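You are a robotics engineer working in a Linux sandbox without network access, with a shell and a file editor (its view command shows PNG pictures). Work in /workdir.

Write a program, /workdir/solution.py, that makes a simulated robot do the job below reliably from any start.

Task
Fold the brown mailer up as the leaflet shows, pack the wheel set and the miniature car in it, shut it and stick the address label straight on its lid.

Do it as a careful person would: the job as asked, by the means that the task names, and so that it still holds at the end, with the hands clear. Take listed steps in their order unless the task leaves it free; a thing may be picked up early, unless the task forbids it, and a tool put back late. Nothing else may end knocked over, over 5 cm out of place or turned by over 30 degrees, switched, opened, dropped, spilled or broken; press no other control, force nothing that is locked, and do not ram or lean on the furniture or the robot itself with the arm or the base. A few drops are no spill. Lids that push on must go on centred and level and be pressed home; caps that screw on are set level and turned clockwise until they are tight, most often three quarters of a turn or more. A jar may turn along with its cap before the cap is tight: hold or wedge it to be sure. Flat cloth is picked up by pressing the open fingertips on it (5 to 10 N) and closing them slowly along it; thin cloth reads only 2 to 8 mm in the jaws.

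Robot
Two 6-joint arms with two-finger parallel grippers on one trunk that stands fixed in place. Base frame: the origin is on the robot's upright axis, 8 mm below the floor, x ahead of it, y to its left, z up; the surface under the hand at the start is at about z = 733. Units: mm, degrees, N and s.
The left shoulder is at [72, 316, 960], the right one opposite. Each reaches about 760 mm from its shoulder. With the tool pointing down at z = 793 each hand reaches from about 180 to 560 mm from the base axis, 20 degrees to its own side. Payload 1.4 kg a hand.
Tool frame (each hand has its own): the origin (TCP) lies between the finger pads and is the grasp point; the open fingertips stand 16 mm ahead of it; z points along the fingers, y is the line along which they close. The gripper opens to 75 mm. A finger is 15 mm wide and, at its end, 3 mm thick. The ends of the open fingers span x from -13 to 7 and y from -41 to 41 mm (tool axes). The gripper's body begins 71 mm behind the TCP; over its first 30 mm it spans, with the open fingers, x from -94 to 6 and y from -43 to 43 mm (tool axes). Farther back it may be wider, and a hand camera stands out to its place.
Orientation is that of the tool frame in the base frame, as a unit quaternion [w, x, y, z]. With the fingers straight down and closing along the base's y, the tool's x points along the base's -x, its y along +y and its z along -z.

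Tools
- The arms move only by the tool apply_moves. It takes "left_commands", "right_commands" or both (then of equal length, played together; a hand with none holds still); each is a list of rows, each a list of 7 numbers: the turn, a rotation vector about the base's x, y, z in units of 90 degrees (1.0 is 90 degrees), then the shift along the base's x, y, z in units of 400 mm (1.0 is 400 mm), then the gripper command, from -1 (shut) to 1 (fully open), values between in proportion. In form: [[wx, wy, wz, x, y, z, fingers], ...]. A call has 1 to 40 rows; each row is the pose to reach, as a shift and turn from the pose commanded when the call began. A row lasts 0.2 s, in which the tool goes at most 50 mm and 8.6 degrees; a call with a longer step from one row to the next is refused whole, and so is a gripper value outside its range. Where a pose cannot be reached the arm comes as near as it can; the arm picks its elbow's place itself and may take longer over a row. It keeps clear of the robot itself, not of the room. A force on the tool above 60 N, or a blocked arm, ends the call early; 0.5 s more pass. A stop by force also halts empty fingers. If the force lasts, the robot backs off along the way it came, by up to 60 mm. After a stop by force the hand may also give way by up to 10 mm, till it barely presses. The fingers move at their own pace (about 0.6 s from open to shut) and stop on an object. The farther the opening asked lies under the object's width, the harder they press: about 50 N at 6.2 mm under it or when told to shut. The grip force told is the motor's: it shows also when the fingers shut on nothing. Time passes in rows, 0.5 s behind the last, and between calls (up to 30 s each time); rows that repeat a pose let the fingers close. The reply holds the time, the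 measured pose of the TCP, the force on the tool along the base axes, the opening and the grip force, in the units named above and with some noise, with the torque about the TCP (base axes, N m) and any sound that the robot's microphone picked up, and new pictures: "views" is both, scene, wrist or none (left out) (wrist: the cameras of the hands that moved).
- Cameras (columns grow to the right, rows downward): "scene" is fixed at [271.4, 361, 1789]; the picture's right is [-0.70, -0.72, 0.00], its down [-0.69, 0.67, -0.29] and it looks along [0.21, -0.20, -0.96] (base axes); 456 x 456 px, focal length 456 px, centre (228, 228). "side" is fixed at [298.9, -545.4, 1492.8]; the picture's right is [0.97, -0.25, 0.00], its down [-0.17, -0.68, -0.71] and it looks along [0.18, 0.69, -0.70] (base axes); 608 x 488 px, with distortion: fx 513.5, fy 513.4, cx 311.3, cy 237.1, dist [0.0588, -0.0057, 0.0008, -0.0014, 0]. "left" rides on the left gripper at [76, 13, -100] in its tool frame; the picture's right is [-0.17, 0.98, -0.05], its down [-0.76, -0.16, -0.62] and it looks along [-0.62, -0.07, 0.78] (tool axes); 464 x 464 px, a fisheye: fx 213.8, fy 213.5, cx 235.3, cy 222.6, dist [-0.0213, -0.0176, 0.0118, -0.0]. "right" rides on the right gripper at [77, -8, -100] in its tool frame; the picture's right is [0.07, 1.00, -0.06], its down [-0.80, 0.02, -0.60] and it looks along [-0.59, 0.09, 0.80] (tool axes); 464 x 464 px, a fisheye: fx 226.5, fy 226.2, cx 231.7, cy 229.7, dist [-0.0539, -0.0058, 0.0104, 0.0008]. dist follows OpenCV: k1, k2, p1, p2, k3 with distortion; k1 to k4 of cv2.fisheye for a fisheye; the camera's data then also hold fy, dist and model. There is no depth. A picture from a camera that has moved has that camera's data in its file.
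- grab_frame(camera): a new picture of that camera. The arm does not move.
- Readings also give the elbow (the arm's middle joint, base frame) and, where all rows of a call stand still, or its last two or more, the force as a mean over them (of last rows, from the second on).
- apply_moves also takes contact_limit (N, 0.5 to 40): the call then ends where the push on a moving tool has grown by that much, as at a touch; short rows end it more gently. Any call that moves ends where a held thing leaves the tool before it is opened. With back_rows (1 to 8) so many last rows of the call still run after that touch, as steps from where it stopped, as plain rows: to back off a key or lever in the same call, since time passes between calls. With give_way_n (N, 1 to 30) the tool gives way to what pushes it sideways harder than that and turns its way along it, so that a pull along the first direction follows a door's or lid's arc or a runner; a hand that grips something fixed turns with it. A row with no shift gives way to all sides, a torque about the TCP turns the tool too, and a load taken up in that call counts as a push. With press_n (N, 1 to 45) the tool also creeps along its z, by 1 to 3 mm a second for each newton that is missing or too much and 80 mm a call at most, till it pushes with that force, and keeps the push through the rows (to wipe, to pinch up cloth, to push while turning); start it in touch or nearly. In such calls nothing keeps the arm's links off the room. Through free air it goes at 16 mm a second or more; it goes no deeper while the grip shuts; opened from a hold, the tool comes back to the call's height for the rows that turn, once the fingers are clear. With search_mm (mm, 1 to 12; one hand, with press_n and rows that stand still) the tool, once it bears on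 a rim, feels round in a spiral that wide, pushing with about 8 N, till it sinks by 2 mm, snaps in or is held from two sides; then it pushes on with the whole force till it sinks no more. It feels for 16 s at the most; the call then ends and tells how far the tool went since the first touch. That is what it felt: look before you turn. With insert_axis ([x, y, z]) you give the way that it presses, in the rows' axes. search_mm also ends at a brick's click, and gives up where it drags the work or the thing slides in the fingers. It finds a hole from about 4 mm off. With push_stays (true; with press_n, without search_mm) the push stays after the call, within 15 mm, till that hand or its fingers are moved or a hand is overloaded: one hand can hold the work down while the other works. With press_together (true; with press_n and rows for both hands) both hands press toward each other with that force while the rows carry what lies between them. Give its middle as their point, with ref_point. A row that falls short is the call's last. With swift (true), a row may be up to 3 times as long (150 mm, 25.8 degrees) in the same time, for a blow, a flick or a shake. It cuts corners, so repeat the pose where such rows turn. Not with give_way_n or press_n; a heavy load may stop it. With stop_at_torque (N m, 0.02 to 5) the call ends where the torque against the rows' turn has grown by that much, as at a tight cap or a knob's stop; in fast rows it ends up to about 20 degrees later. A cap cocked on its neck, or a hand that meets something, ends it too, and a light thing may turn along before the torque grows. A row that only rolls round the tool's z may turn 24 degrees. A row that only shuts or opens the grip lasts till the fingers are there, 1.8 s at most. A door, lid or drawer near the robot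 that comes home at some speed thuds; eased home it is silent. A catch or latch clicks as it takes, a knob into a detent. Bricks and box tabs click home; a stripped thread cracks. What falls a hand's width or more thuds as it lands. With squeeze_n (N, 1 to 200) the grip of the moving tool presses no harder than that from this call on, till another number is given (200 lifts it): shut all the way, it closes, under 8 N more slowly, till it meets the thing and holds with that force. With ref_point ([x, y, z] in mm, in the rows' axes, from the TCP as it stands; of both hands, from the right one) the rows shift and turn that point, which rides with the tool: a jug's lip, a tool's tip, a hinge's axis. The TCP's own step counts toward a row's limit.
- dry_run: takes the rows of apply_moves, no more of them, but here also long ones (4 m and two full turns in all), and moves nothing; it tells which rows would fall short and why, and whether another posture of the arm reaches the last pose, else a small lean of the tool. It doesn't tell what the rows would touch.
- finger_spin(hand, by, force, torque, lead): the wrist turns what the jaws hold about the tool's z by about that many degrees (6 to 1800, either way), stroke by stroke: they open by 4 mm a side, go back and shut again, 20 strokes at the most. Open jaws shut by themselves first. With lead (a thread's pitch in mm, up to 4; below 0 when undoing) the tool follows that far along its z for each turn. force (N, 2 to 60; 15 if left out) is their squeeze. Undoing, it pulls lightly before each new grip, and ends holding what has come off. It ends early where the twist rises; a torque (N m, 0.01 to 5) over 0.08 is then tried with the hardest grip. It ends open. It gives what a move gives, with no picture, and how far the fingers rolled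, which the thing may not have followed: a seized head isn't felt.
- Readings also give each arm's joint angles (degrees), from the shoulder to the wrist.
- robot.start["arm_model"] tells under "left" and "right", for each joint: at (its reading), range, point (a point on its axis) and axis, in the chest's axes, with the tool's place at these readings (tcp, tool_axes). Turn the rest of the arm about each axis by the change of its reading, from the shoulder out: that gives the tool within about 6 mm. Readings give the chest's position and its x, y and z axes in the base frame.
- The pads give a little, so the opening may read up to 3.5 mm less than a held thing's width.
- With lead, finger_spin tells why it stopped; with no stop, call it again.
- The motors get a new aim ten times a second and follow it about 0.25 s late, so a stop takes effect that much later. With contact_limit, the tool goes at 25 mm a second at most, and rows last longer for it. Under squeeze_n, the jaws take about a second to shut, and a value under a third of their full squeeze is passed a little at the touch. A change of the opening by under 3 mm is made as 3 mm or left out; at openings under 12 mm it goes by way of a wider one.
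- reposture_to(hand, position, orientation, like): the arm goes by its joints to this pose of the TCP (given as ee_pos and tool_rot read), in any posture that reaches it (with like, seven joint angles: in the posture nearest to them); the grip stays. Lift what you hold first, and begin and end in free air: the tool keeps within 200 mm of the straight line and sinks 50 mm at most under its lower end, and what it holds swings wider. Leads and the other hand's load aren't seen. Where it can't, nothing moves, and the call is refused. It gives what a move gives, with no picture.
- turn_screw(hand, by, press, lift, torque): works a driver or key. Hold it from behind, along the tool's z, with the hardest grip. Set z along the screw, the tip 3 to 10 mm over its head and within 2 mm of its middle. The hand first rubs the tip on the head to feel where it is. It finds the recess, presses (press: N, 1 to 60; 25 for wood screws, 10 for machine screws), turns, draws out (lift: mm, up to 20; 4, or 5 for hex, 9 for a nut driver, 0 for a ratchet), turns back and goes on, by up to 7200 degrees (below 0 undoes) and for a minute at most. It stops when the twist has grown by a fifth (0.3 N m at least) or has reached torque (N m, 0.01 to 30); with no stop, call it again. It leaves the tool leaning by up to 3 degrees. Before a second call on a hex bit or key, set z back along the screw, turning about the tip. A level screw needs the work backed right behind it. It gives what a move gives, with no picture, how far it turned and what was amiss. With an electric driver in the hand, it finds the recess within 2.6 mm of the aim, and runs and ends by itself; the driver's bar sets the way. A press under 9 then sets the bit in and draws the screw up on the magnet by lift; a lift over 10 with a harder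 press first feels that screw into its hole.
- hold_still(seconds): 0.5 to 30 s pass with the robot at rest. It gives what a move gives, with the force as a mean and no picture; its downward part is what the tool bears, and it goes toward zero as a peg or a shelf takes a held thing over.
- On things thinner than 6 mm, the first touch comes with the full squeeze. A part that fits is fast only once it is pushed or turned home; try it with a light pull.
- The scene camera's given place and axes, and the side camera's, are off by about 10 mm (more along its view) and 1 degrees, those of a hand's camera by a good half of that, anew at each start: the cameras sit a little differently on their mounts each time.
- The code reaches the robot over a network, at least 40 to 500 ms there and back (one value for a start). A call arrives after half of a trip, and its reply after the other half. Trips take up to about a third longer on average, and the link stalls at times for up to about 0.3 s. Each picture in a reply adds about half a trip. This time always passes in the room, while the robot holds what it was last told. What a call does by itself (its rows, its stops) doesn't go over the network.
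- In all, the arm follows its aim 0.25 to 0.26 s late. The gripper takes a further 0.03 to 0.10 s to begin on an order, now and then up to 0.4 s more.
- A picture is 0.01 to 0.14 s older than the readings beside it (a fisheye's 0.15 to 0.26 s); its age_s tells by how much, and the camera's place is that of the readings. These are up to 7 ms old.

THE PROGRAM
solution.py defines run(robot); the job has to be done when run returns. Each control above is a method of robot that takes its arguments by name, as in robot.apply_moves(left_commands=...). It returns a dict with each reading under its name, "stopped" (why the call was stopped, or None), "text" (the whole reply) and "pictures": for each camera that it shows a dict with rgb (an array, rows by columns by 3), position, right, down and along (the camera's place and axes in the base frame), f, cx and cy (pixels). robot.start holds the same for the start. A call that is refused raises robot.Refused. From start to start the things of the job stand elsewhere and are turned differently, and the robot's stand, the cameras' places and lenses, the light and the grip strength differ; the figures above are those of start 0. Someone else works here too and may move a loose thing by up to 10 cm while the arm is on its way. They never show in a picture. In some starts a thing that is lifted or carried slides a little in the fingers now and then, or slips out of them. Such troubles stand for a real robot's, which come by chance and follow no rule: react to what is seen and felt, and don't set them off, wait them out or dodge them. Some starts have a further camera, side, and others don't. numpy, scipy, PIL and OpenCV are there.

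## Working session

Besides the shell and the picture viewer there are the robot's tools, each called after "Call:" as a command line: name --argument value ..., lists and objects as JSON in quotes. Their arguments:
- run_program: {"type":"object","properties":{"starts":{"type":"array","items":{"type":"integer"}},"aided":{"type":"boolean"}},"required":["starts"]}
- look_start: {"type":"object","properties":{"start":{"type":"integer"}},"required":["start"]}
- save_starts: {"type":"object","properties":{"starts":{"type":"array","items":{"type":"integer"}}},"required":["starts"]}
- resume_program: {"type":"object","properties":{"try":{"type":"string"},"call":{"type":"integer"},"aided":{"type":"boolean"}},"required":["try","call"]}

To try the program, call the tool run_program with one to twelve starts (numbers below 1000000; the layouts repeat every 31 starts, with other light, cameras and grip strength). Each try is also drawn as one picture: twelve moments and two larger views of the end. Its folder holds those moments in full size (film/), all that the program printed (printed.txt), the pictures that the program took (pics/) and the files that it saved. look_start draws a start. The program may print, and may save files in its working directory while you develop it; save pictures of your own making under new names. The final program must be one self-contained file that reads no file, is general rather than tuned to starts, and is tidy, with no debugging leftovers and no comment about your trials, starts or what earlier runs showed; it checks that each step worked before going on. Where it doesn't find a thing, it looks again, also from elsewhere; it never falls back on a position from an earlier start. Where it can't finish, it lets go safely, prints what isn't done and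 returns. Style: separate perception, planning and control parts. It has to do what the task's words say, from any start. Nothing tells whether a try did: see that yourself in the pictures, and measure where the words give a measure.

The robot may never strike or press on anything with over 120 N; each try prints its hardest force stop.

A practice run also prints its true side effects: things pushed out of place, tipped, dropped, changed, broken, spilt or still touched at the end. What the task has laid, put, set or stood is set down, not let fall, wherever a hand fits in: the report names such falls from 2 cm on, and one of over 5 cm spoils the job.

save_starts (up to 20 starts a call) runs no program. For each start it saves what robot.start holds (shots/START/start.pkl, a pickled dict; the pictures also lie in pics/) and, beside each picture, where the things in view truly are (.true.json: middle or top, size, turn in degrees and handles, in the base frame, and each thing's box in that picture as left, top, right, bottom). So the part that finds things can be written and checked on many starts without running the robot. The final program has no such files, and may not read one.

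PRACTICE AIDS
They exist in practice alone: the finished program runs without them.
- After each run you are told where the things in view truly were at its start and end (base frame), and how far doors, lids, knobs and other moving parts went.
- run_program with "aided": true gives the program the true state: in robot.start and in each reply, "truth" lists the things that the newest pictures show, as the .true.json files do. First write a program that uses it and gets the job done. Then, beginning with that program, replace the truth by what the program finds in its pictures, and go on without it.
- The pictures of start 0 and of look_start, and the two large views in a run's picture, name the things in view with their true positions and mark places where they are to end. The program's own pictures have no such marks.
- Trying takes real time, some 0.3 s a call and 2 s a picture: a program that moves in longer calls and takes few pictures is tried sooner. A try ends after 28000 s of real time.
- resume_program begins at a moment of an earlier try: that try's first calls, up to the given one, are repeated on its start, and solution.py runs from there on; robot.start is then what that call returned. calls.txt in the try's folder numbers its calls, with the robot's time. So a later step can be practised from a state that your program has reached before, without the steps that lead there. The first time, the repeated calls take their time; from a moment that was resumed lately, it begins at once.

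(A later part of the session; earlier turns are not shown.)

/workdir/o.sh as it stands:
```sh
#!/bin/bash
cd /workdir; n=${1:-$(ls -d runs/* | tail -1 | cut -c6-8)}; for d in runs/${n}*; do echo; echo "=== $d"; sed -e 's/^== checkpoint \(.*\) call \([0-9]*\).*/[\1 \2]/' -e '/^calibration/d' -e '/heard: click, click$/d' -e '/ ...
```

Call:
run_program --starts '[200,201,202,203,204,205,206,207,211,216]' --aided true

```text
start 200: the program ran to its end; ended at 1514 s after 535 calls; force stops 1, the hardest at 64 N; side effects: none; picture: runs/126_start200/film.png
truly, at the start (base frame, mm): brown mailer middle [472.0, 39.0, 736.0], turned 95.0 degrees; wheel set middle [547.0, 334.0, 743.0], turned -2.0 degrees; brown mailer inside top [468.0, 39.0, 737.0], turned 95.0 degrees; miniature car middle [265.0, 401.0, 745.0], turned 156.0 degrees; address label middle [510.0, -289.0, 810.0], turned -52.0 degrees; brown mailer right back ear middle [378.0, 139.0, 736.0], turned to 0.0 degrees (shut 90.0, open 0.0); brown mailer right lid wing middle [294.0, 123.0, 736.0], turned to 0.0 degrees (shut 90.0, open 0.0); brown mailer right inner wall middle [454.0, 227.0, 736.0], turned to 0.0 degrees (shut 90.0, open 0.0); brown mailer right wall top middle [457.0, 193.0, 736.0], turned to 0.0 degrees (shut 90.0, open 0.0); brown mailer right outer wall middle [460.0, 159.0, 736.0], turned to -0.0 degrees (shut 90.0, open 0.0); brown mailer left lid wing middle [313.0, -77.0, 736.0], turned to 0.0 degrees (shut 90.0, open 0.0); brown mailer tuck flap middle [225.0, 16.0, 736.0], turned to -0.0 degrees (shut 90.0, open 0.0); brown mailer lid middle [304.0, 23.0, 736.0], turned to -0.0 degrees (shut 90.0, open 0.0); brown mailer left back ear middle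 [399.0, -77.0, 736.0], turned to 0.0 degrees (shut 90.0, open 0.0); brown mailer back wall middle [387.0, 31.0, 736.0], turned to -0.0 degrees (shut 90.0, open 0.0); brown mailer right front ear middle [545.0, 155.0, 736.0], turned to -0.0 degrees (shut 90.0, open 0.0)
truly, at the end (base frame, mm): brown mailer middle [439.0, 156.0, 736.0], turned -80.0 degrees; wheel set middle [443.0, 136.0, 746.0], turned 10.0 degrees; brown mailer inside top [443.0, 157.0, 737.0], turned -80.0 degrees; miniature car middle [426.0, 192.0, 748.0], turned -171.0 degrees; address label middle [440.0, 156.0, 798.0], turned -80.0 degrees; brown mailer left wall top middle [425.0, 240.0, 799.0], turned to 92.8 degrees (shut 90.0, open 0.0); brown mailer left front ear middle [395.0, 235.0, 766.0], turned to 89.5 degrees (shut 90.0, open 0.0); brown mailer left outer wall middle [424.0, 243.0, 768.0], turned to 89.6 degrees (shut 90.0, open 0.0); brown mailer left inner wall middle [425.0, 236.0, 768.0], turned to 86.5 degrees (shut 90.0, open 0.0); brown mailer left lid wing middle [427.0, 231.0, 774.0], turned to 93.6 degrees (shut 90.0, open 0.0); brown mailer left back ear middle [453.0, 245.0, 766.0], turned to 89.5 degrees (shut 90.0, open 0.0); cherry jelly jar middle [499.0, -741.0, 766.0], turned -82.0 degrees; peach jelly jar middle [590.0, -588.0, 766.0], turned -6.0 degrees
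truly, parts that move: brown mailer right back ear turns from 90 (shut) to 0 (open) degrees: 0 at the start, -50.7 to 166.4 on the way, 89.5 at the end; brown mailer right lid wing turns from 90 (shut) to 0 (open) degrees: 0 at the start, 0 to 161.4 on the way, 94.2 at the end; brown mailer right inner wall turns from 90 (shut) to 0 (open) degrees: 0 at the start, -0.1 to 130.4 on the way, 86.4 at the end; brown mailer right wall top turns from 90 (shut) to 0 (open) degrees: 0 at the start, 0 to 94.1 on the way, 92.9 at the end; brown mailer right outer wall turns from 90 (shut) to 0 (open) degrees: -0 at the start, -0.1 to 90.6 on the way, 89.6 at the end; brown mailer left lid wing turns from 90 (shut) to 0 (open) degrees: 0 at the start, -4.9 to 161.3 on the way, 93.6 at the end; brown mailer tuck flap turns from 90 (shut) to 0 (open) degrees: -0 at the start, -56.4 to 113.6 on the way, 88.1 at the end; brown mailer lid turns from 90 (shut) to 0 (open) degrees: -0 at the start, -22 to 91.5 on the way, 91.5 at the end

start 201: the program ran to its end; ended at 1368 s after 527 calls; force stops 0; side effects: none; picture: runs/126_start201/film.png
truly, at the start (base frame, mm): brown mailer middle [425.0, 127.0, 728.0], turned -52.0 degrees; wheel set middle [589.0, 448.0, 735.0], turned -33.0 degrees; brown mailer inside top [428.0, 130.0, 730.0], turned -52.0 degrees; miniature car middle [353.0, 408.0, 737.0], turned 24.0 degrees; address label middle [516.0, -210.0, 802.0], turned -79.0 degrees; brown mailer front wall middle [358.0, 75.0, 728.0], turned to 0.0 degrees (shut 90.0, open 0.0); brown mailer right front ear middle [426.0, -10.0, 728.0], turned to -0.0 degrees (shut 90.0, open 0.0); brown mailer left inner wall middle [307.0, 275.0,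 728.0], turned to 0.0 degrees (shut 90.0, open 0.0); brown mailer left wall top middle [329.0, 249.0, 728.0], turned to 0.0 degrees (shut 90.0, open 0.0); brown mailer left outer wall middle [350.0, 221.0, 728.0], turned to -0.0 degrees (shut 90.0, open 0.0); brown mailer left front ear middle [292.0, 160.0, 728.0], turned to -0.0 degrees (shut 90.0, open 0.0); brown mailer left back ear middle [423.0, 264.0, 728.0], turned to 0.0 degrees (shut 90.0, open 0.0); brown mailer right outer wall middle [499.0, 33.0, 728.0], turned to -0.0 degrees (shut 90.0, open 0.0); brown mailer right wall top middle [521.0, 6.0, 728.0], turned to 0.0 degrees (shut 90.0, open 0.0); brown mailer left lid wing middle [495.0, 310.0, 728.0], turned to 0.0 degrees (shut 90.0, open 0.0); brown mailer back wall middle [492.0, 180.0, 728.0], turned to -0.0 degrees (shut 90.0, open 0.0)
truly, at the end (base frame, mm): brown mailer middle [412.0, 102.0, 728.0], turned -89.0 degrees; wheel set middle [407.0, 81.0, 738.0], turned 1.0 degrees; brown mailer inside top [416.0, 102.0, 730.0], turned -89.0 degrees; miniature car middle [411.0, 137.0, 740.0], turned 0.0 degrees; address label middle [411.0, 103.0, 790.0], turned -89.0 degrees; brown mailer left wall top middle [411.0, 187.0, 791.0], turned to 89.7 degrees (shut 90.0, open 0.0); brown mailer left front ear middle [380.0, 187.0, 758.0], turned to 89.5 degrees (shut 90.0, open 0.0); cherry jelly jar middle [577.0, -549.0, 759.0], turned -80.0 degrees; brown mailer left outer wall middle [411.0, 191.0, 760.0], turned to 89.6 degrees (shut 90.0, open 0.0); brown mailer left inner wall middle [411.0, 184.0, 760.0], turned to 89.7 degrees (shut 90.0, open 0.0); brown mailer left lid wing middle [412.0, 177.0, 766.0], turned to 94.8 degrees (shut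 90.0, open 0.0); brown mailer left back ear middle [440.0, 188.0, 758.0], turned to 89.5 degrees (shut 90.0, open 0.0); lemon jelly jar middle [617.0, -503.0, 759.0], turned -63.0 degrees
truly, parts that move: brown mailer front wall turns from 90 (shut) to 0 (open) degrees: 0 at the start, 0 to 159.5 on the way, 89.3 at the end; brown mailer right front ear turns from 90 (shut) to 0 (open) degrees: -0 at the start, -72.8 to 172 on the way, 89.6 at the end; brown mailer left inner wall turns from 90 (shut) to 0 (open) degrees: 0 at the start, -0.3 to 110.7 on the way, 89.7 at the end; brown mailer left wall top turns from 90 (shut) to 0 (open) degrees: 0 at the start, 0 to 92 on the way, 89.7 at the end; brown mailer left outer wall turns from 90 (shut) to 0 (open) degrees: -0 at the start, -0.1 to 90.7 on the way, 89.6 at the end; brown mailer left front ear turns from 90 (shut) to 0 (open) degrees: -0 at the start, -72.8 to 172 on the way, 89.5 at the end; brown mailer left back ear turns from 90 (shut) to 0 (open) degrees: 0 at the start, -55.9 to 166.7 on the way, 89.5 at the end; brown mailer right outer wall turns from 90 (shut) to 0 (open) degrees: -0 at the start, -0.1 to 90.5 on the way, 89.6 at the end

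start 202: the program ran to its end; ended at 1335 s after 528 calls; force stops 0; side effects: none; picture: runs/126_start202/film.png
truly, at the start (base frame, mm): brown mailer middle [341.0, -96.0, 727.0], turned -107.0 degrees; wheel set middle [421.0, 283.0, 734.0], turned -32.0 degrees; brown mailer inside top [345.0, -97.0, 728.0], turned -107.0 degrees; miniature car middle [472.0, 126.0, 736.0], turned -130.0 degrees; address label middle [402.0, -372.0, 800.0], turned -72.0 degrees; brown mailer right back ear middle [390.0, -224.0, 727.0], turned to 0.0 degrees (shut 90.0, open 0.0); brown mailer left front ear middle [292.0, 32.0, 727.0], turned to -0.0 degrees (shut 90.0, open 0.0); brown mailer left inner wall middle [395.0, 85.0, 727.0], turned to 0.0 degrees (shut 90.0, open 0.0); brown mailer right outer wall middle [306.0, -211.0, 727.0], turned to -0.0 degrees (shut 90.0, open 0.0); brown mailer left wall top middle [385.0, 53.0, 727.0], turned to 0.0 degrees (shut 90.0, open 0.0); brown mailer back wall middle [422.0, -120.0, 727.0], turned to -0.0 degrees (shut 90.0, open 0.0); brown mailer left outer wall middle [375.0, 19.0, 727.0], turned to -0.0 degrees (shut 90.0, open 0.0); brown mailer right wall top middle [296.0, -244.0, 727.0], turned to 0.0 degrees (shut 90.0, open 0.0); brown mailer right lid wing middle [473.0, -240.0, 727.0], turned to 0.0 degrees (shut 90.0, open 0.0); brown mailer right inner wall middle [286.0, -277.0, 727.0], turned to 0.0 degrees (shut 90.0, open 0.0); label feeder middle [443.0, -358.0, 763.0], turned -72.0 degrees
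truly, at the end (base frame, mm): brown mailer middle [437.0, 156.0, 727.0], turned -81.0 degrees; wheel set middle [439.0, 134.0, 737.0], turned 8.0 degrees; brown mailer inside top [441.0, 156.0, 728.0], turned -81.0 degrees; miniature car middle [424.0, 190.0, 739.0], turned -172.0 degrees; address label middle [435.0, 155.0, 789.0], turned -82.0 degrees; grape jelly jar middle [335.0, -711.0, 757.0], turned -138.0 degrees; label feeder middle [443.0, -358.0, 763.0], turned -72.0 degrees; lemon jelly jar middle [257.0, -758.0, 757.0], turned -24.0 degrees; brown mailer left wall top middle [424.0, 240.0, 790.0], turned to 89.5 degrees (shut 90.0, open 0.0); cherry jelly jar middle [209.0, -797.0, 757.0], turned -104.0 degrees; brown mailer left front ear middle [394.0, 235.0, 757.0], turned to 89.5 degrees (shut 90.0, open 0.0); crate cover middle [213.0, 845.0, 804.0], its own corners [[-93.0, 592.0, 806.0], [399.0, 507.0, 804.0], [519.0, 1095.0, 804.0], [27.0, 1180.0, 804.0]], 100% lying open; brown mailer left outer wall middle [423.0, 243.0, 758.0], turned to 89.6 degrees (shut 90.0, open 0.0); peach jelly jar middle [468.0, -716.0, 757.0], turned -127.0 degrees; mint jelly jar middle [297.0, -814.0, 757.0], turned -53.0 degrees; brown mailer left inner wall middle [424.0, 236.0, 759.0], turned to 89.9 degrees (shut 90.0, open 0.0)
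truly, parts that move: brown mailer right back ear turns from 90 (shut) to 0 (open) degrees: 0 at the start, -49.1 to 167.4 on the way, 89.9 at the end; brown mailer left front ear turns from 90 (shut) to 0 (open) degrees: -0 at the start, -73.7 to 172 on the way, 89.5 at the end; brown mailer left inner wall turns from 90 (shut) to 0 (open) degrees: 0 at the start, 0 to 109.9 on the way, 89.9 at the end; brown mailer right outer wall turns from 90 (shut) to 0 (open) degrees: -0 at the start, -0.1 to 90.6 on the way, 89.6 at the end; brown mailer left wall top turns from 90 (shut) to 0 (open) degrees: 0 at the start, 0 to 96.5 on the way, 89.5 at the end; brown mailer back wall turns from 90 (shut) to 0 (open) degrees: -0 at the start, -0 to 152.3 on the way, 91.2 at the end; brown mailer left outer wall turns from 90 (shut) to 0 (open) degrees: -0 at the start, -0.1 to 90.7 on the way, 89.6 at the end; brown mailer right wall top turns from 90 (shut) to 0 (open) degrees: 0 at the start, 0 to 91.4 on the way, 90.2 at the end

start 203: the program ran to its end; ended at 1211 s after 502 calls; force stops 0; side effects: none; picture: runs/126_start203/film.png
truly, at the start (base frame, mm): brown mailer middle [489.0, -57.0, 732.0], turned 47.0 degrees; wheel set middle [468.0, 274.0, 739.0], turned -106.0 degrees; brown mailer inside top [486.0, -54.0, 734.0], turned 47.0 degrees; miniature car middle [522.0, 161.0, 742.0], turned 103.0 degrees; address label middle [579.0, -485.0, 806.0], turned -102.0 degrees; brown mailer left inner wall middle [360.0, -195.0, 732.0], turned to 0.0 degrees (shut 90.0, open 0.0); brown mailer left wall top middle [383.0, -170.0, 732.0], turned to 0.0 degrees (shut 90.0, open 0.0); brown mailer left back ear middle [353.0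, -79.0, 732.0], turned to 0.0 degrees (shut 90.0, open 0.0); brown mailer left outer wall middle [407.0, -144.0, 732.0], turned to -0.0 degrees (shut 90.0, open 0.0); brown mailer tuck flap middle [307.0, 112.0, 732.0], turned to -0.0 degrees (shut 90.0, open 0.0); brown mailer left lid wing middle [297.0, -15.0, 732.0], turned to 0.0 degrees (shut 90.0, open 0.0); brown mailer lid middle [365.0, 58.0, 732.0], turned to -0.0 degrees (shut 90.0, open 0.0); brown mailer left front ear middle [476.0, -193.0, 732.0], turned to -0.0 degrees (shut 90.0, open 0.0); brown mailer back wall middle [426.0, 1.0, 732.0], turned to -0.0 degrees (shut 90.0, open 0.0); brown mailer right lid wing middle [433.0, 132.0, 732.0], turned to 0.0 degrees (shut 90.0, open 0.0); brown mailer front wall middle [551.0, -114.0, 732.0], turned to 0.0 degrees (shut 90.0, open 0.0)
truly, at the end (base frame, mm): brown mailer middle [416.0, 93.0, 732.0], turned -87.0 degrees; wheel set middle [416.0, 69.0, 742.0], turned -178.0 degrees; brown mailer inside top [420.0, 93.0, 734.0], turned -87.0 degrees; miniature car middle [414.0, 128.0, 745.0], turned -179.0 degrees; address label middle [417.0, 93.0, 795.0], turned -87.0 degrees; crate cover middle [222.0, 782.0, 810.0], its own corners [[-60.0, 502.0, 811.0], [438.0, 463.0, 810.0], [503.0, 1059.0, 810.0], [5.0, 1098.0, 810.0]], 100% lying open; lemon jelly jar middle [377.0, -769.0, 763.0], turned -64.0 degrees; brown mailer left wall top middle [412.0, 178.0, 796.0], turned to 88.8 degrees (shut 90.0, open 0.0); brown mailer left front ear middle [382.0, 176.0, 763.0], turned to 89.5 degrees (shut 90.0, open 0.0); grape jelly jar middle [467.0, -777.0, 763.0], turned -115.0 degrees; brown mailer left outer wall middle [412.0, 181.0, 764.0],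 turned to 89.6 degrees (shut 90.0, open 0.0); brown mailer left inner wall middle [412.0, 174.0, 765.0], turned to 90.6 degrees (shut 90.0, open 0.0); brown mailer left lid wing middle [414.0, 168.0, 770.0], turned to 93.5 degrees (shut 90.0, open 0.0); cherry jelly jar middle [369.0, -853.0, 763.0], turned -98.0 degrees; label feeder middle [621.0, -493.0, 768.0], turned -101.0 degrees
truly, parts that move: brown mailer left inner wall turns from 90 (shut) to 0 (open) degrees: 0 at the start, -0.3 to 131.6 on the way, 90.6 at the end; brown mailer left wall top turns from 90 (shut) to 0 (open) degrees: 0 at the start, 0 to 91.3 on the way, 88.8 at the end; brown mailer left back ear turns from 90 (shut) to 0 (open) degrees: 0 at the start, -54.7 to 166.1 on the way, 89.5 at the end; brown mailer left outer wall turns from 90 (shut) to 0 (open) degrees: -0 at the start, -1.4 to 90.7 on the way, 89.6 at the end; brown mailer tuck flap turns from 90 (shut) to 0 (open) degrees: -0 at the start, -55.4 to 114.8 on the way, 88.1 at the end; brown mailer left lid wing turns from 90 (shut) to 0 (open) degrees: 0 at the start, -3.1 to 161.3 on the way, 93.5 at the end; brown mailer lid turns from 90 (shut) to 0 (open) degrees: -0 at the start, -18.7 to 91.5 on the way, 91.5 at the end; brown mailer left front ear turns from 90 (shut) to 0 (open) degrees: -0 at the start, -74.4 to 171.9 on the way, 89.5 at the end

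start 204: the program ran to its end; ended at 1284 s after 521 calls; force stops 0; side effects: none; picture: runs/126_start204/film.png
truly, at the start (base frame, mm): brown mailer middle [426.0, 41.0, 731.0], turned -85.0 degrees; wheel set middle [647.0, 199.0, 738.0], turned -141.0 degrees; brown mailer inside top [430.0, 41.0, 733.0], turned -85.0 degrees; miniature car middle [641.0, 394.0, 740.0], turned 3.0 degrees; address label middle [585.0, -258.0, 805.0], turned -67.0 degrees; brown mailer right front ear middle [352.0, -74.0, 731.0], turned to -0.0 degrees (shut 90.0, open 0.0); brown mailer left front ear middle [334.0, 142.0, 731.0], turned to -0.0 degrees (shut 90.0, open 0.0); brown mailer front wall middle [342.0, 34.0, 731.0], turned to -0.0 degrees (shut 90.0, open 0.0); brown mailer left wall top middle [414.0, 195.0, 731.0], turned to 0.0 degrees (shut 90.0, open 0.0); brown mailer left outer wall middle [417.0, 160.0, 731.0], turned to -0.0 degrees (shut 90.0, open 0.0); brown mailer left inner wall middle [411.0, 229.0, 731.0], turned to 0.0 degrees (shut 90.0, open 0.0); brown mailer right outer wall middle [436.0, -79.0, 731.0], turned to -0.0 degrees (shut 90.0, open 0.0); brown mailer right wall top middle [439.0, -114.0, 731.0], turned to 0.0 degrees (shut 90.0, open 0.0); brown mailer right inner wall middle [442.0, -148.0, 731.0], turned to 0.0 degrees (shut 90.0, open 0.0); brown mailer left back ear middle [501.0, 156.0, 731.0], turned to 0.0 degrees (shut 90.0, open 0.0); brown mailer right back ear middle [519.0, -61.0, 731.0], turned to 0.0 degrees (shut 90.0, open 0.0)
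truly, at the end (base frame, mm): brown mailer middle [406.0, 96.0, 731.0], turned -91.0 degrees; wheel set middle [401.0, 74.0, 741.0], turned 178.0 degrees; brown mailer inside top [410.0, 96.0, 733.0], turned -91.0 degrees; miniature car middle [406.0, 132.0, 743.0], turned -2.0 degrees; address label middle [407.0, 97.0, 794.0], turned -91.0 degrees; lemon jelly jar middle [493.0, -623.0, 762.0], turned -49.0 degrees; cherry jelly jar middle [473.0, -703.0, 762.0], turned -92.0 degrees; brown mailer left wall top middle [408.0, 182.0, 795.0], turned to 90.3 degrees (shut 90.0, open 0.0); brown mailer left front ear middle [378.0, 182.0, 762.0], turned to 89.5 degrees (shut 90.0, open 0.0); grape jelly jar middle [567.0, -587.0, 762.0], turned -159.0 degrees; brown mailer left outer wall middle [408.0, 185.0, 763.0], turned to 89.6 degrees (shut 90.0, open 0.0); brown mailer left inner wall middle [408.0, 178.0, 764.0], turned to 89.1 degrees (shut 90.0, open 0.0); brown mailer left lid wing middle [409.0, 171.0, 769.0], turned to 95.0 degrees (shut 90.0, open 0.0); crate cover middle [142.0, 905.0, 809.0], its own corners [[-107.0, 595.0, 810.0], [392.0, 613.0, 809.0], [390.0, 1212.0, 809.0], [-109.0, 1195.0, 809.0]], 100% lying open
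truly, parts that move: brown mailer right front ear turns from 90 (shut) to 0 (open) degrees: -0 at the start, -75.4 to 171.9 on the way, 89.9 at the end; brown mailer left front ear turns from 90 (shut) to 0 (open) degrees: -0 at the start, -75.5 to 172 on the way, 89.5 at the end; brown mailer front wall turns from 90 (shut) to 0 (open) degrees: -0 at the start, -0 to 160.3 on the way, 89.2 at the end; brown mailer left wall top turns from 90 (shut) to 0 (open) degrees: 0 at the start, 0 to 95.2 on the way, 90.3 at the end; brown mailer left outer wall turns from 90 (shut) to 0 (open) degrees: -0 at the start, -0.3 to 90.7 on the way, 89.6 at the end; brown mailer left inner wall turns from 90 (shut) to 0 (open) degrees: 0 at the start, 0 to 105.8 on the way, 89.1 at the end; brown mailer right outer wall turns from 90 (shut) to 0 (open) degrees: -0 at the start, -0.1 to 90.5 on the way, 89.6 at the end; brown mailer right wall top turns from 90 (shut) to 0 (open) degrees: 0 at the start, -0.7 to 97.1 on the way, 91.5 at the end

start 205: the program ran to its end; ended at 1223 s after 520 calls; force stops 0; side effects: none; picture: runs/126_start205/film.png
truly, at the start (base frame, mm): brown mailer middle [366.0, -92.0, 732.0], turned -75.0 degrees; wheel set middle [377.0, 192.0, 740.0], turned -88.0 degrees; brown mailer inside top [370.0, -90.0, 734.0], turned -75.0 degrees; miniature car middle [277.0, 224.0, 740.0], turned 96.0 degrees; address label middle [364.0, -383.0, 806.0], turned -122.0 degrees; brown mailer left inner wall middle [317.0, 91.0, 732.0], turned to 0.0 degrees (shut 90.0, open 0.0); brown mailer left wall top middle [326.0, 58.0, 732.0], turned to 0.0 degrees (shut 90.0, open 0.0); brown mailer left outer wall middle [335.0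, 24.0, 732.0], turned to -0.0 degrees (shut 90.0, open 0.0); brown mailer left back ear middle [418.0, 35.0, 732.0], turned to 0.0 degrees (shut 90.0, open 0.0); brown mailer left front ear middle [257.0, -9.0, 732.0], turned to -0.0 degrees (shut 90.0, open 0.0); brown mailer front wall middle [285.0, -114.0, 732.0], turned to 0.0 degrees (shut 90.0, open 0.0); brown mailer right front ear middle [314.0, -218.0, 732.0], turned to -0.0 degrees (shut 90.0, open 0.0); brown mailer left lid wing middle [503.0, 49.0, 732.0], turned to 0.0 degrees (shut 90.0, open 0.0); brown mailer right outer wall middle [398.0, -207.0, 732.0], turned to -0.0 degrees (shut 90.0, open 0.0); brown mailer back wall middle [449.0, -69.0, 732.0], turned to -0.0 degrees (shut 90.0, open 0.0); brown mailer right wall top middle [407.0, -241.0, 732.0], turned to 0.0 degrees (shut 90.0, open 0.0)
truly, at the end (base frame, mm): brown mailer middle [403.0, 81.0, 732.0], turned -90.0 degrees; wheel set middle [399.0, 61.0, 743.0], turned 0.0 degrees; miniature car middle [400.0, 117.0, 743.0], turned -180.0 degrees; address label middle [406.0, 83.0, 795.0], turned -90.0 degrees; lemon jelly jar middle [244.0, -680.0, 763.0], turned -117.0 degrees; label feeder middle [400.0, -405.0, 768.0], turned -122.0 degrees; grape jelly jar middle [377.0, -651.0, 763.0], turned -81.0 degrees; cherry jelly jar middle [302.0, -799.0, 763.0], turned -94.0 degrees; jelly jar lid middle [466.0, -708.0, 737.0], turned -123.0 degrees; brown mailer left wall top middle [404.0, 166.0, 795.0], turned to 90.2 degrees (shut 90.0, open 0.0); mint jelly jar middle [392.0, -800.0, 763.0], turned -43.0 degrees; peach jelly jar middle [539.0, -626.0, 763.0], turned -72.0 degrees; brown mailer left front ear middle [374.0, 167.0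, 762.0], turned to 89.5 degrees (shut 90.0, open 0.0); brown mailer left outer wall middle [404.0, 170.0, 764.0], turned to 89.6 degrees (shut 90.0, open 0.0); crate cover middle [16.0, 817.0, 809.0], its own corners [[-241.0, 515.0, 811.0], [259.0, 518.0, 809.0], [274.0, 1118.0, 809.0], [-226.0, 1115.0, 810.0]], 100% lying open; brown mailer left inner wall middle [404.0, 163.0, 764.0], turned to 89.1 degrees (shut 90.0, open 0.0)
truly, parts that move: brown mailer left inner wall turns from 90 (shut) to 0 (open) degrees: 0 at the start, -0.3 to 109.7 on the way, 89.1 at the end; brown mailer left wall top turns from 90 (shut) to 0 (open) degrees: 0 at the start, 0 to 91.9 on the way, 90.2 at the end; brown mailer left outer wall turns from 90 (shut) to 0 (open) degrees: -0 at the start, -0.1 to 90.7 on the way, 89.6 at the end; brown mailer left back ear turns from 90 (shut) to 0 (open) degrees: 0 at the start, -51.6 to 168.8 on the way, 89.5 at the end; brown mailer left front ear turns from 90 (shut) to 0 (open) degrees: -0 at the start, -75.2 to 172 on the way, 89.5 at the end; brown mailer front wall turns from 90 (shut) to 0 (open) degrees: 0 at the start, 0 to 160.1 on the way, 89.3 at the end; brown mailer right front ear turns from 90 (shut) to 0 (open) degrees: -0 at the start, -75.2 to 172 on the way, 90 at the end; brown mailer left lid wing turns from 90 (shut) to 0 (open) degrees: 0 at the start, -6.9 to 161.4 on the way, 93.8 at the end

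start 206: the program ran to its end; ended at 1443 s after 508 calls; force stops 0; side effects: none; picture: runs/126_start206/film.png
truly, at the start (base frame, mm): brown mailer middle [491.0, -28.0, 736.0], turned -40.0 degrees; wheel set middle [522.0, 263.0, 743.0], turned 92.0 degrees; brown mailer inside top [493.0, -25.0, 737.0], turned -40.0 degrees; miniature car middle [460.0, 190.0, 745.0], turned -33.0 degrees; address label middle [478.0, -405.0, 809.0], turned -135.0 degrees; brown mailer left front ear middle [354.0, -22.0, 736.0], turned to -0.0 degrees (shut 90.0, open 0.0); brown mailer front wall middle [436.0, -93.0, 736.0], turned to 0.0 degrees (shut 90.0, open 0.0); brown mailer left outer wall middle [399.0, 49.0, 736.0], turned to -0.0 degrees (shut 90.0, open 0.0); brown mailer left wall top middle [373.0, 72.0, 736.0], turned to 0.0 degrees (shut 90.0, open 0.0); brown mailer left inner wall middle [347.0, 94.0, 736.0], turned to 0.0 degrees (shut 90.0, open 0.0); brown mailer right front ear middle [520.0, -162.0, 736.0], turned to -0.0 degrees (shut 90.0, open 0.0); brown mailer left back ear middle [462.0, 106.0, 736.0], turned to 0.0 degrees (shut 90.0, open 0.0); brown mailer right outer wall middle [582.0, -106.0, 736.0], turned to -0.0 degrees (shut 90.0, open 0.0); brown mailer back wall middle [546.0, 37.0, 736.0], turned to -0.0 degrees (shut 90.0, open 0.0); crate cover middle [190.0, 772.0, 813.0], its own corners [[-96.0, 497.0, 815.0], [401.0, 450.0, 813.0], [475.0, 1045.0, 813.0], [-22.0, 1092.0, 813.0]], 100% lying open; brown mailer right wall top middle [609.0, -128.0, 736.0], turned to 0.0 degrees (shut 90.0, open 0.0)
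truly, at the end (base frame, mm): brown mailer middle [399.0, 102.0, 736.0], turned -89.0 degrees; wheel set middle [397.0, 79.0, 746.0], turned 1.0 degrees; brown mailer inside top [403.0, 102.0, 737.0], turned -89.0 degrees; miniature car middle [395.0, 135.0, 748.0], turned 0.0 degrees; address label middle [402.0, 104.0, 798.0], turned -89.0 degrees; crate cover middle [190.0, 772.0, 813.0], its own corners [[-96.0, 497.0, 815.0], [401.0, 450.0, 813.0], [475.0, 1045.0, 813.0], [-22.0, 1092.0, 813.0]], 100% lying open; label feeder middle [508.0, -436.0, 772.0], turned -135.0 degrees; lemon jelly jar middle [323.0, -780.0, 766.0], turned -65.0 degrees; brown mailer left wall top middle [397.0, 187.0, 799.0], turned to 89.5 degrees (shut 90.0, open 0.0); grape jelly jar middle [412.0, -790.0, 766.0], turned -116.0 degrees; brown mailer left front ear middle [367.0, 186.0, 766.0], turned to 89.5 degrees (shut 90.0, open 0.0); brown mailer left outer wall middle [397.0, 191.0, 767.0], turned to 89.6 degrees (shut 90.0, open 0.0); brown mailer left inner wall middle [397.0, 183.0, 768.0], turned to 89.8 degrees (shut 90.0, open 0.0); brown mailer left lid wing middle [398.0, 177.0, 773.0], turned to 95.1 degrees (shut 90.0, open 0.0); peach jelly jar middle [508.0, -740.0, 766.0], turned -82.0 degrees; cherry jelly jar middle [314.0, -865.0, 766.0], turned -99.0 degrees
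truly, parts that move: brown mailer left front ear turns from 90 (shut) to 0 (open) degrees: -0 at the start, -74 to 172 on the way, 89.5 at the end; brown mailer front wall turns from 90 (shut) to 0 (open) degrees: 0 at the start, 0 to 159.8 on the way, 89.3 at the end; brown mailer left outer wall turns from 90 (shut) to 0 (open) degrees: -0 at the start, -1.4 to 90.7 on the way, 89.6 at the end; brown mailer left wall top turns from 90 (shut) to 0 (open) degrees: 0 at the start, 0 to 96.8 on the way, 89.5 at the end; brown mailer left inner wall turns from 90 (shut) to 0 (open) degrees: 0 at the start, 0 to 109.9 on the way, 89.8 at the end; brown mailer right front ear turns from 90 (shut) to 0 (open) degrees: -0 at the start, -73.4 to 172 on the way, 89.5 at the end; brown mailer left back ear turns from 90 (shut) to 0 (open) degrees: 0 at the start, -57 to 168.3 on the way, 89.5 at the end; brown mailer right outer wall turns from 90 (shut) to 0 (open) degrees: -0 at the start, -0.1 to 90.7 on the way, 89.6 at the end

start 207: the program ran to its end; ended at 1419 s after 522 calls; force stops 0; side effects: none; picture: runs/126_start207/film.png
truly, at the start (base frame, mm): brown mailer middle [554.0, 22.0, 735.0], turned 130.0 degrees; wheel set middle [403.0, 402.0, 742.0], turned 26.0 degrees; brown mailer inside top [551.0, 20.0, 737.0], turned 130.0 degrees; miniature car middle [516.0, 338.0, 744.0], turned -58.0 degrees; address label middle [417.0, -280.0, 809.0], turned -103.0 degrees; brown mailer tuck flap middle [364.0, -138.0, 735.0], turned to -0.0 degrees (shut 90.0, open 0.0); brown mailer right lid wing middle [360.0, -10.0, 735.0], turned to 0.0 degrees (shut 90.0, open 0.0); brown mailer lid middle [425.0, -87.0, 735.0], turned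 to -0.0 degrees (shut 90.0, open 0.0); brown mailer right back ear middle [420.0, 51.0, 735.0], turned to 0.0 degrees (shut 90.0, open 0.0); brown mailer back wall middle [488.0, -33.0, 735.0], turned to -0.0 degrees (shut 90.0, open 0.0); brown mailer right inner wall middle [432.0, 167.0, 735.0], turned to 0.0 degrees (shut 90.0, open 0.0); brown mailer left lid wing middle [489.0, -163.0, 735.0], turned to 0.0 degrees (shut 90.0, open 0.0); brown mailer right wall top middle [454.0, 140.0, 735.0], turned to 0.0 degrees (shut 90.0, open 0.0); brown mailer right outer wall middle [476.0, 114.0, 735.0], turned to -0.0 degrees (shut 90.0, open 0.0); label feeder middle [459.0, -289.0, 771.0], turned -103.0 degrees; brown mailer left back ear middle [560.0, -115.0, 735.0], turned to 0.0 degrees (shut 90.0, open 0.0)
truly, at the end (base frame, mm): brown mailer middle [402.0, 95.0, 735.0], turned -91.0 degrees; wheel set middle [400.0, 71.0, 745.0], turned -2.0 degrees; brown mailer inside top [406.0, 94.0, 737.0], turned -91.0 degrees; address label middle [404.0, 96.0, 798.0], turned -90.0 degrees; lemon jelly jar middle [360.0, -637.0, 766.0], turned -58.0 degrees; cherry jelly jar middle [361.0, -722.0, 766.0], turned -92.0 degrees; grape jelly jar middle [450.0, -636.0, 766.0], turned -109.0 degrees; label feeder middle [459.0, -289.0, 771.0], turned -103.0 degrees; mint jelly jar middle [451.0, -721.0, 766.0], turned -41.0 degrees; brown mailer left wall top middle [403.0, 180.0, 799.0], turned to 89.7 degrees (shut 90.0, open 0.0); brown mailer left front ear middle [373.0, 180.0, 766.0], turned to 89.5 degrees (shut 90.0, open 0.0); brown mailer left outer wall middle [403.0, 183.0, 767.0], turned to 89.6 degrees (shut 90.0, open 0.0); brown mailer left inner wall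 middle [403.0, 176.0, 768.0], turned to 89.6 degrees (shut 90.0, open 0.0); brown mailer left lid wing middle [404.0, 170.0, 773.0], turned to 94.5 degrees (shut 90.0, open 0.0); brown mailer left back ear middle [432.0, 179.0, 765.0], turned to 89.5 degrees (shut 90.0, open 0.0)
truly, parts that move: brown mailer tuck flap turns from 90 (shut) to 0 (open) degrees: -0 at the start, -55.4 to 117.8 on the way, 88.2 at the end; brown mailer right lid wing turns from 90 (shut) to 0 (open) degrees: 0 at the start, 0 to 159.8 on the way, 93.3 at the end; brown mailer lid turns from 90 (shut) to 0 (open) degrees: -0 at the start, -23.6 to 91.5 on the way, 91.4 at the end; brown mailer right back ear turns from 90 (shut) to 0 (open) degrees: 0 at the start, -51.7 to 167.3 on the way, 89.5 at the end; brown mailer back wall turns from 90 (shut) to 0 (open) degrees: -0 at the start, -0 to 153 on the way, 91.1 at the end; brown mailer right inner wall turns from 90 (shut) to 0 (open) degrees: 0 at the start, 0 to 110.1 on the way, 85.8 at the end; brown mailer left lid wing turns from 90 (shut) to 0 (open) degrees: 0 at the start, -6.6 to 161.9 on the way, 94.5 at the end; brown mailer right wall top turns from 90 (shut) to 0 (open) degrees: 0 at the start, 0 to 98 on the way, 93.5 at the end

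start 211: the program ran to its end; ended at 1280 s after 515 calls; force stops 0; side effects: none; picture: runs/126_start211/film.png
truly, at the start (base frame, mm): brown mailer middle [425.0, -39.0, 719.0], turned -116.0 degrees; wheel set middle [595.0, 216.0, 727.0], turned -139.0 degrees; brown mailer inside top [428.0, -41.0, 721.0], turned -116.0 degrees; miniature car middle [470.0, 262.0, 728.0], turned -164.0 degrees; address label middle [330.0, -469.0, 793.0], turned -96.0 degrees; brown mailer left front ear middle [397.0, 95.0, 719.0], turned to -0.0 degrees (shut 90.0, open 0.0); brown mailer left wall top middle [493.0, 100.0, 719.0], turned to 0.0 degrees (shut 90.0, open 0.0); brown mailer left outer wall middle [477.0, 68.0, 719.0], turned to -0.0 degrees (shut 90.0, open 0.0); brown mailer left inner wall middle [508.0, 130.0, 719.0], turned to 0.0 degrees (shut 90.0, open 0.0); brown mailer front wall middle [349.0, -2.0, 719.0], turned to 0.0 degrees (shut 90.0, open 0.0); brown mailer right front ear middle [302.0, -100.0, 719.0], turned to -0.0 degrees (shut 90.0, open 0.0); brown mailer right wall top middle [356.0, -178.0, 719.0], turned to 0.0 degrees (shut 90.0, open 0.0); brown mailer right inner wall middle [341.0, -209.0, 719.0], turned to 0.0 degrees (shut 90.0, open 0.0); brown mailer right outer wall middle [372.0, -147.0, 719.0], turned to -0.0 degrees (shut 90.0, open 0.0); brown mailer left back ear middle [547.0, 21.0, 719.0], turned to 0.0 degrees (shut 90.0, open 0.0); brown mailer right back ear middle [452.0, -174.0, 719.0], turned to 0.0 degrees (shut 90.0, open 0.0)
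truly, at the end (base frame, mm): brown mailer middle [412.0, 93.0, 719.0], turned -91.0 degrees; wheel set middle [409.0, 71.0, 730.0], turned 179.0 degrees; brown mailer inside top [416.0, 93.0, 721.0], turned -91.0 degrees; miniature car middle [407.0, 127.0, 731.0], turned 178.0 degrees; address label middle [410.0, 93.0, 782.0], turned -91.0 degrees; label feeder middle [373.0, -474.0, 755.0], turned -96.0 degrees; crate cover middle [126.0, 800.0, 796.0], its own corners [[-142.0, 507.0, 798.0], [357.0, 492.0, 797.0], [393.0, 1091.0, 797.0], [-106.0, 1106.0, 797.0]], 100% lying open; lemon jelly jar middle [357.0, -741.0, 750.0], turned -62.0 degrees; grape jelly jar middle [447.0, -745.0, 750.0], turned -113.0 degrees; cherry jelly jar middle [353.0, -826.0, 750.0], turned -96.0 degrees; brown mailer left wall top middle [413.0, 178.0, 782.0], turned to 90.6 degrees (shut 90.0, open 0.0); brown mailer left front ear middle [383.0, 179.0, 750.0], turned to 89.5 degrees (shut 90.0, open 0.0); brown mailer left outer wall middle [413.0, 182.0, 751.0], turned to 89.6 degrees (shut 90.0, open 0.0); brown mailer left inner wall middle [413.0, 174.0, 751.0], turned to 88.8 degrees (shut 90.0, open 0.0); peach jelly jar middle [540.0, -689.0, 750.0], turned -79.0 degrees; brown mailer left lid wing middle [414.0, 169.0, 757.0], turned to 93.1 degrees (shut 90.0, open 0.0)
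truly, parts that move: brown mailer left front ear turns from 90 (shut) to 0 (open) degrees: -0 at the start, -73.7 to 172 on the way, 89.5 at the end; brown mailer left wall top turns from 90 (shut) to 0 (open) degrees: 0 at the start, 0 to 92.8 on the way, 90.6 at the end; brown mailer left outer wall turns from 90 (shut) to 0 (open) degrees: -0 at the start, -0.1 to 90.7 on the way, 89.6 at the end; brown mailer left inner wall turns from 90 (shut) to 0 (open) degrees: 0 at the start, 0 to 108 on the way, 88.8 at the end; brown mailer front wall turns from 90 (shut) to 0 (open) degrees: 0 at the start, 0 to 159.7 on the way, 89.2 at the end; brown mailer right front ear turns from 90 (shut) to 0 (open) degrees: -0 at the start, -73.7 to 172 on the way, 89.9 at the end; brown mailer right wall top turns from 90 (shut) to 0 (open) degrees: 0 at the start, 0 to 90.6 on the way, 89.5 at the end; brown mailer right inner wall turns from 90 (shut) to 0 (open) degrees: 0 at the start, -0.5 to 134.8 on the way, 89.9 at the end

start 216: the program ran to its end; ended at 1408 s after 514 calls; force stops 0; side effects: none; picture: runs/126_start216/film.png
truly, at the start (base frame, mm): brown mailer middle [456.0, -43.0, 724.0], turned 44.0 degrees; wheel set middle [486.0, 219.0, 731.0], turned -127.0 degrees; brown mailer inside top [453.0, -40.0, 725.0], turned 44.0 degrees; miniature car middle [733.0, 166.0, 733.0], turned -135.0 degrees; address label middle [346.0, -408.0, 797.0], turned -92.0 degrees; brown mailer left inner wall middle [319.0, -173.0, 724.0], turned to 0.0 degrees (shut 90.0, open 0.0); brown mailer left wall top middle [344.0, -150.0, 724.0], turned to 0.0 degrees (shut 90.0, open 0.0); brown mailer left outer wall middle [369.0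, -126.0, 724.0], turned to -0.0 degrees (shut 90.0, open 0.0); brown mailer left front ear middle [435.0, -178.0, 724.0], turned to -0.0 degrees (shut 90.0, open 0.0); brown mailer left back ear middle [319.0, -57.0, 724.0], turned to 0.0 degrees (shut 90.0, open 0.0); brown mailer front wall middle [514.0, -104.0, 724.0], turned to 0.0 degrees (shut 90.0, open 0.0); label feeder middle [389.0, -409.0, 760.0], turned -92.0 degrees; brown mailer back wall middle [397.0, 19.0, 724.0], turned to -0.0 degrees (shut 90.0, open 0.0); brown mailer left lid wing middle [267.0, 10.0, 724.0], turned to 0.0 degrees (shut 90.0, open 0.0); brown mailer lid middle [339.0, 79.0, 724.0], turned to -0.0 degrees (shut 90.0, open 0.0); brown mailer right front ear middle [592.0, -29.0, 724.0], turned to -0.0 degrees (shut 90.0, open 0.0)
truly, at the end (base frame, mm): brown mailer middle [405.0, 94.0, 724.0], turned -90.0 degrees; wheel set middle [404.0, 71.0, 734.0], turned 179.0 degrees; brown mailer inside top [409.0, 94.0, 725.0], turned -90.0 degrees; miniature car middle [398.0, 130.0, 736.0], turned 179.0 degrees; address label middle [406.0, 94.0, 786.0], turned -90.0 degrees; label feeder middle [389.0, -409.0, 760.0], turned -92.0 degrees; lemon jelly jar middle [226.0, -717.0, 754.0], turned -71.0 degrees; peach jelly jar middle [386.0, -657.0, 754.0], turned -119.0 degrees; grape jelly jar middle [314.0, -736.0, 754.0], turned -122.0 degrees; cherry jelly jar middle [208.0, -800.0, 754.0], turned -105.0 degrees; crate cover middle [262.0, 841.0, 801.0], its own corners [[-52.0, 599.0, 803.0], [437.0, 498.0, 801.0], [576.0, 1082.0, 801.0], [86.0, 1182.0, 801.0]], 100% lying open; mint jelly jar middle [296.0, -819.0, 754.0], turned -54.0 degrees; jelly jar lid middle [398.0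, -775.0, 728.0], turned -102.0 degrees; brown mailer left wall top middle [404.0, 179.0, 787.0], turned to 88.7 degrees (shut 90.0, open 0.0); brown mailer left front ear middle [374.0, 179.0, 754.0], turned to 89.5 degrees (shut 90.0, open 0.0); brown mailer left outer wall middle [404.0, 183.0, 755.0], turned to 89.6 degrees (shut 90.0, open 0.0)
truly, parts that move: brown mailer left inner wall turns from 90 (shut) to 0 (open) degrees: 0 at the start, -0.4 to 110.3 on the way, 90.7 at the end; brown mailer left wall top turns from 90 (shut) to 0 (open) degrees: 0 at the start, 0 to 95 on the way, 88.7 at the end; brown mailer left outer wall turns from 90 (shut) to 0 (open) degrees: -0 at the start, -0.1 to 90.7 on the way, 89.6 at the end; brown mailer left front ear turns from 90 (shut) to 0 (open) degrees: -0 at the start, -74.6 to 172 on the way, 89.5 at the end; brown mailer left back ear turns from 90 (shut) to 0 (open) degrees: 0 at the start, -55.3 to 166.2 on the way, 89.5 at the end; brown mailer front wall turns from 90 (shut) to 0 (open) degrees: 0 at the start, 0 to 160 on the way, 89.3 at the end; brown mailer back wall turns from 90 (shut) to 0 (open) degrees: -0 at the start, -0 to 154.1 on the way, 91.1 at the end; brown mailer left lid wing turns from 90 (shut) to 0 (open) degrees: 0 at the start, -6.6 to 162.1 on the way, 93.4 at the end
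```

```bash
cd /workdir; ./o.sh | grep -v '^label r\|l\[-15 \|r\[42 -71'
```

```text
=== runs/126_start200
table [160.9 454. 736.2] 11 480.0 feeder [545.2 -259.9] -51 stations 410,40,10:1 450,80,-90:2 430,20,-90:0 380,40,-90:0 420,80,-80:5 440,160,-80:8
[survey 20][slide_blank 70][prise_edges 98][back_wall 132]
[front_wall 157][right_ears 199]
 #241 fit 0.74 [0 -1 0] lbe=88(93)
[left_ears 247]
#267 heard: click, click; stopped in row 27 (left hand): the force on the tool passed its limit at 64 N (the readings are fro
Backing off: stopped in row 27 (left hand): the force on the tool passed its limit at 64 N (the readings are from after the stop); the commanded pose 
[left_wall 278]
#301 stopped in row 4 (right hand): the held thing left the tool
[right_wall 324]
 #341 wheel [541. 337.] 178 [82. 47.] err [-6.1 -0.4] -0
[pack 378][crease_lid 431]
#453 stopped in row 2 (left hand): the held thing left the tool
 #458 r[118 -25 100] e[2 -1 -12] F[0 -1 1] w0 
[shut 467]
label l [-0.4 -10.9 0. ]
[stick_label 485]
label l [0.8 1.1 0. ]
[smooth_label 529]
=== runs/126_start201
table [190.3 620.6 729.4] 13 480.0 feeder [556. -202.4] -78 stations 410,80,10:6 430,120,-90:10 420,0,-90:1 420,40,-100:1 420,100,-80:6 410,100,-90:3
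[survey 20]
 #44 fit 0.46 [3 -2 1]
[slide_blank 85]
 #96 l[0 245 10] e[-3 11 4] F[0 -2 -8] w74 flap=13
[prise_edges 113][back_wall 147]
 #167 r[42 -14 25] e[0 12 -4] F[0 2 -12] w0 F=160 rfe=-73 lfe=-73
[front_wall 171]
 #196 r[185 0 12] e[11 -4 1] F[0 -1 -7] w75 rI=10
[right_ears 213][left_ears 261][left_wall 283]
 #301 fit 0.84 [1 0 0] rI=19(12)
 #310 r[85 30 30] e[-8 -1 -2] F[0 0 2] w20 rT=84 rI=83 moved[0 0 0] t3
 #311 r[85 30 32] e[-5 -1 -3] F[3 -2 5] w12 rT=71 rI=104 moved[0 0 0] t3
 #312 r[85 30 34] e[-4 -2 -5] F[3 -1 4] w12 moved[1 -1 0] t3
[right_wall 321][pack 374][crease_lid 427]
[shut 459]
label l [3.4 -7.1 0. ]
[stick_label 477]
label l [0. -0.4 0. ]
[smooth_label 521]
=== runs/126_start202
table [305.9 434.9 728.2] -9 488.0 feeder [435.2 -358.2] -69 stations 420,40,10:1 430,20,-90:0 430,20,-90:0 440,80,-90:1 440,0,-90:0 430,160,-80:6
[survey 20]
 #71 fit 0.32 [1 -7 3]
[slide_blank 104][prise_edges 132][back_wall 166]
[front_wall 190][right_ears 232][left_ears 271][left_wall 291][right_wall 322][pack 375][crease_lid 428]
[shut 460]
label l [1.5 -6.3 0.7]
[stick_label 478]
label l [0.5 -1.5 -1.1]
[smooth_label 522]
=== runs/126_start203
table [360.6 383.2 735.9] -5 488.0 feeder [610.7 -495.1] -99 stations 430,40,10:2 450,0,-90:0 450,0,-90:0 450,0,-90:0 450,0,-90:0 410,100,-90:4
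[survey 20][slide_blank 87][prise_edges 115][back_wall 149]
 #168 r[42 -14 25] e[0 11 -4] F[-1 4 -13] w0 lfe=-74 F=160 rfe=-74
[front_wall 172][right_ears 214][left_ears 253][left_wall 279]
 #297 r[76 30 20] e[5 -9 -11] F[0 1 -27] w28 
[right_wall 301][pack 345]
 #358 l[-35 85 149] e[3 -5 11] F[1 2 -3] w2 flap=112 lW=-3 lid=-19 B=85 moved[3 9 -2] t0
[crease_lid 398]
#420 stopped in row 3 (left hand): the held thing left the tool
 #425 r[118 -25 100] e[3 -1 -11] F[2 -2 3] w0 
[shut 434]
label l [-0.3 -7.8 0. ]
[stick_label 452]
label l [0.3 1.5 0.3]
[smooth_label 496]
=== runs/126_start204
table [296.6 516. 728.5] 5 480.0 feeder [630.7 -243.7] -66 stations 430,60,10:2 450,80,-90:1 450,40,-90:1 450,40,-90:0 450,40,-90:6 410,100,-90:3
[survey 20]
 #22 wheel [648. 199.] 39 [79. 58.] err [-8.2 3.8] -0
[slide_blank 87]
 #98 l[0 245 10] e[-2 11 4] F[-2 0 -7] w73 flap=11
 #115 fit 0.83 [2 2 0] F=6(11)
 #128 fit 0.82 [2 3 0] F=13(18)
[prise_edges 128][back_wall 162][front_wall 188][right_ears 230][left_ears 269][left_wall 289][right_wall 311][pack 364][crease_lid 417]
#439 stopped in row 2 (left hand): the held thing left the tool
[shut 453]
label l [2.6 -8.7 -0.4]
[stick_label 471]
label l [0. 1.9 0. ]
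[smooth_label 515]
=== runs/126_start205
table [198.1 437.2 731.1] 1 468.0 feeder [411.2 -393.8] -120 stations 420,40,10:1 430,0,-90:0 430,0,-90:0 470,20,-90:1 470,20,-90:1 410,100,-90:3
[survey 20][slide_blank 106]
 #127 r[-45 -80 2] e[-1 -10 3] F[1 5 -44] w74 
[prise_edges 134][back_wall 168]
[front_wall 191][right_ears 233][left_ears 272][left_wall 291][right_wall 323][pack 367]
 #380 l[-35 85 149] e[3 -5 10] F[1 4 -2] w2 lW=-7 B=84 lid=-20 flap=113 moved[2 7 -1] t0
[crease_lid 420]
[shut 452]
label l [1.9 -8.7 -0.3]
[stick_label 470]
label l [-1.2 3.7 0.3]
[smooth_label 514]
=== runs/126_start206
table [348.5 368.2 734.9] -7 468.0 feeder [512.7 -442.8] -135 stations 410,40,10:2 450,0,-90:0 450,0,-90:0 450,0,-90:1 450,0,-90:0 400,100,-90:3
[survey 20][slide_blank 96][prise_edges 124][back_wall 158]
 #182 fit 0.57 [-1 -1 0]
 #184 fit 0.64 [0 -2 -1] rfe=-34(-40)
[front_wall 184][right_ears 226]
 #259 fit 0.66 [1 0 0] lfe=94(101)
[left_ears 265][left_wall 286][right_wall 307][pack 351][crease_lid 404]
#426 stopped in row 3 (left hand): the held thing left the tool
[shut 440]
label l [1.5 -10.2 -0.3]
[stick_label 458]
label l [-1.9 3.4 0. ]
[smooth_label 502]
=== runs/126_start207
table [226.8 500.6 736.6] 2 484.0 feeder [463.7 -286.2] -102 stations 410,60,10:2 450,60,-90:1 450,60,-90:2 450,140,-90:2 470,20,-90:1 400,100,-90:3
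[survey 20][slide_blank 97][prise_edges 125][back_wall 159]
[front_wall 182][right_ears 224][left_ears 263][left_wall 281][right_wall 312][pack 365][crease_lid 418]
#440 stopped in row 3 (left hand): the held thing left the tool
 #445 r[118 -25 100] e[3 1 -10] F[1 -1 0] w0 
[shut 454]
label l [0. -6. 0.]
[stick_label 472]
label l [-1.2 2.6 0.3]
[smooth_label 516]
=== runs/126_start211
table [296.4 409.9 717.7] -1 456.0 feeder [384.7 -470.6] -96 stations 420,20,0:1 450,0,-90:0 450,0,-90:0 450,0,-90:0 450,0,-90:0 420,100,-90:3
[survey 20][slide_blank 104]
 #132 fit 0.76 [-1 2 0] F=11(16)
[prise_edges 132][back_wall 166]
[front_wall 189][right_ears 231][left_ears 270][left_wall 292][right_wall 314][pack 358][crease_lid 411]
#433 stopped in row 3 (left hand): the held thing left the tool
[shut 447]
label l [1.5 -9.7 -0.4]
[stick_label 465]
label l [0.7 -0.3 -0.3]
[smooth_label 509]
=== runs/126_start216
table [373.1 433. 721.3] -12 456.0 feeder [397.5 -406.5] -93 stations 420,40,10:1 440,20,-90:0 440,20,-90:0 440,20,-90:0 440,20,-90:1 410,100,-90:3
[survey 20][slide_blank 92][prise_edges 120][back_wall 154]
[front_wall 178][right_ears 220][left_ears 259][left_wall 281]
 #290 fit 0.75 [1 -1 0] rI=22(18)
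[right_wall 310][pack 354]
 #389 r[105 -100 106] e[-1 -3 0] F[1 -2 2] w40 moved[1 -17 0] t0
[crease_lid 407]
#429 stopped in row 3 (left hand): the held thing left the tool
 #434 r[118 -25 100] e[3 -1 -11] F[1 1 1] w0 
[shut 443]
label l [2.6 -12.4 -0.4]
label l [-1.9 -1.8 0. ]
[stick_label 464]
label l [0.4 2.2 0. ]
[smooth_label 508]
```

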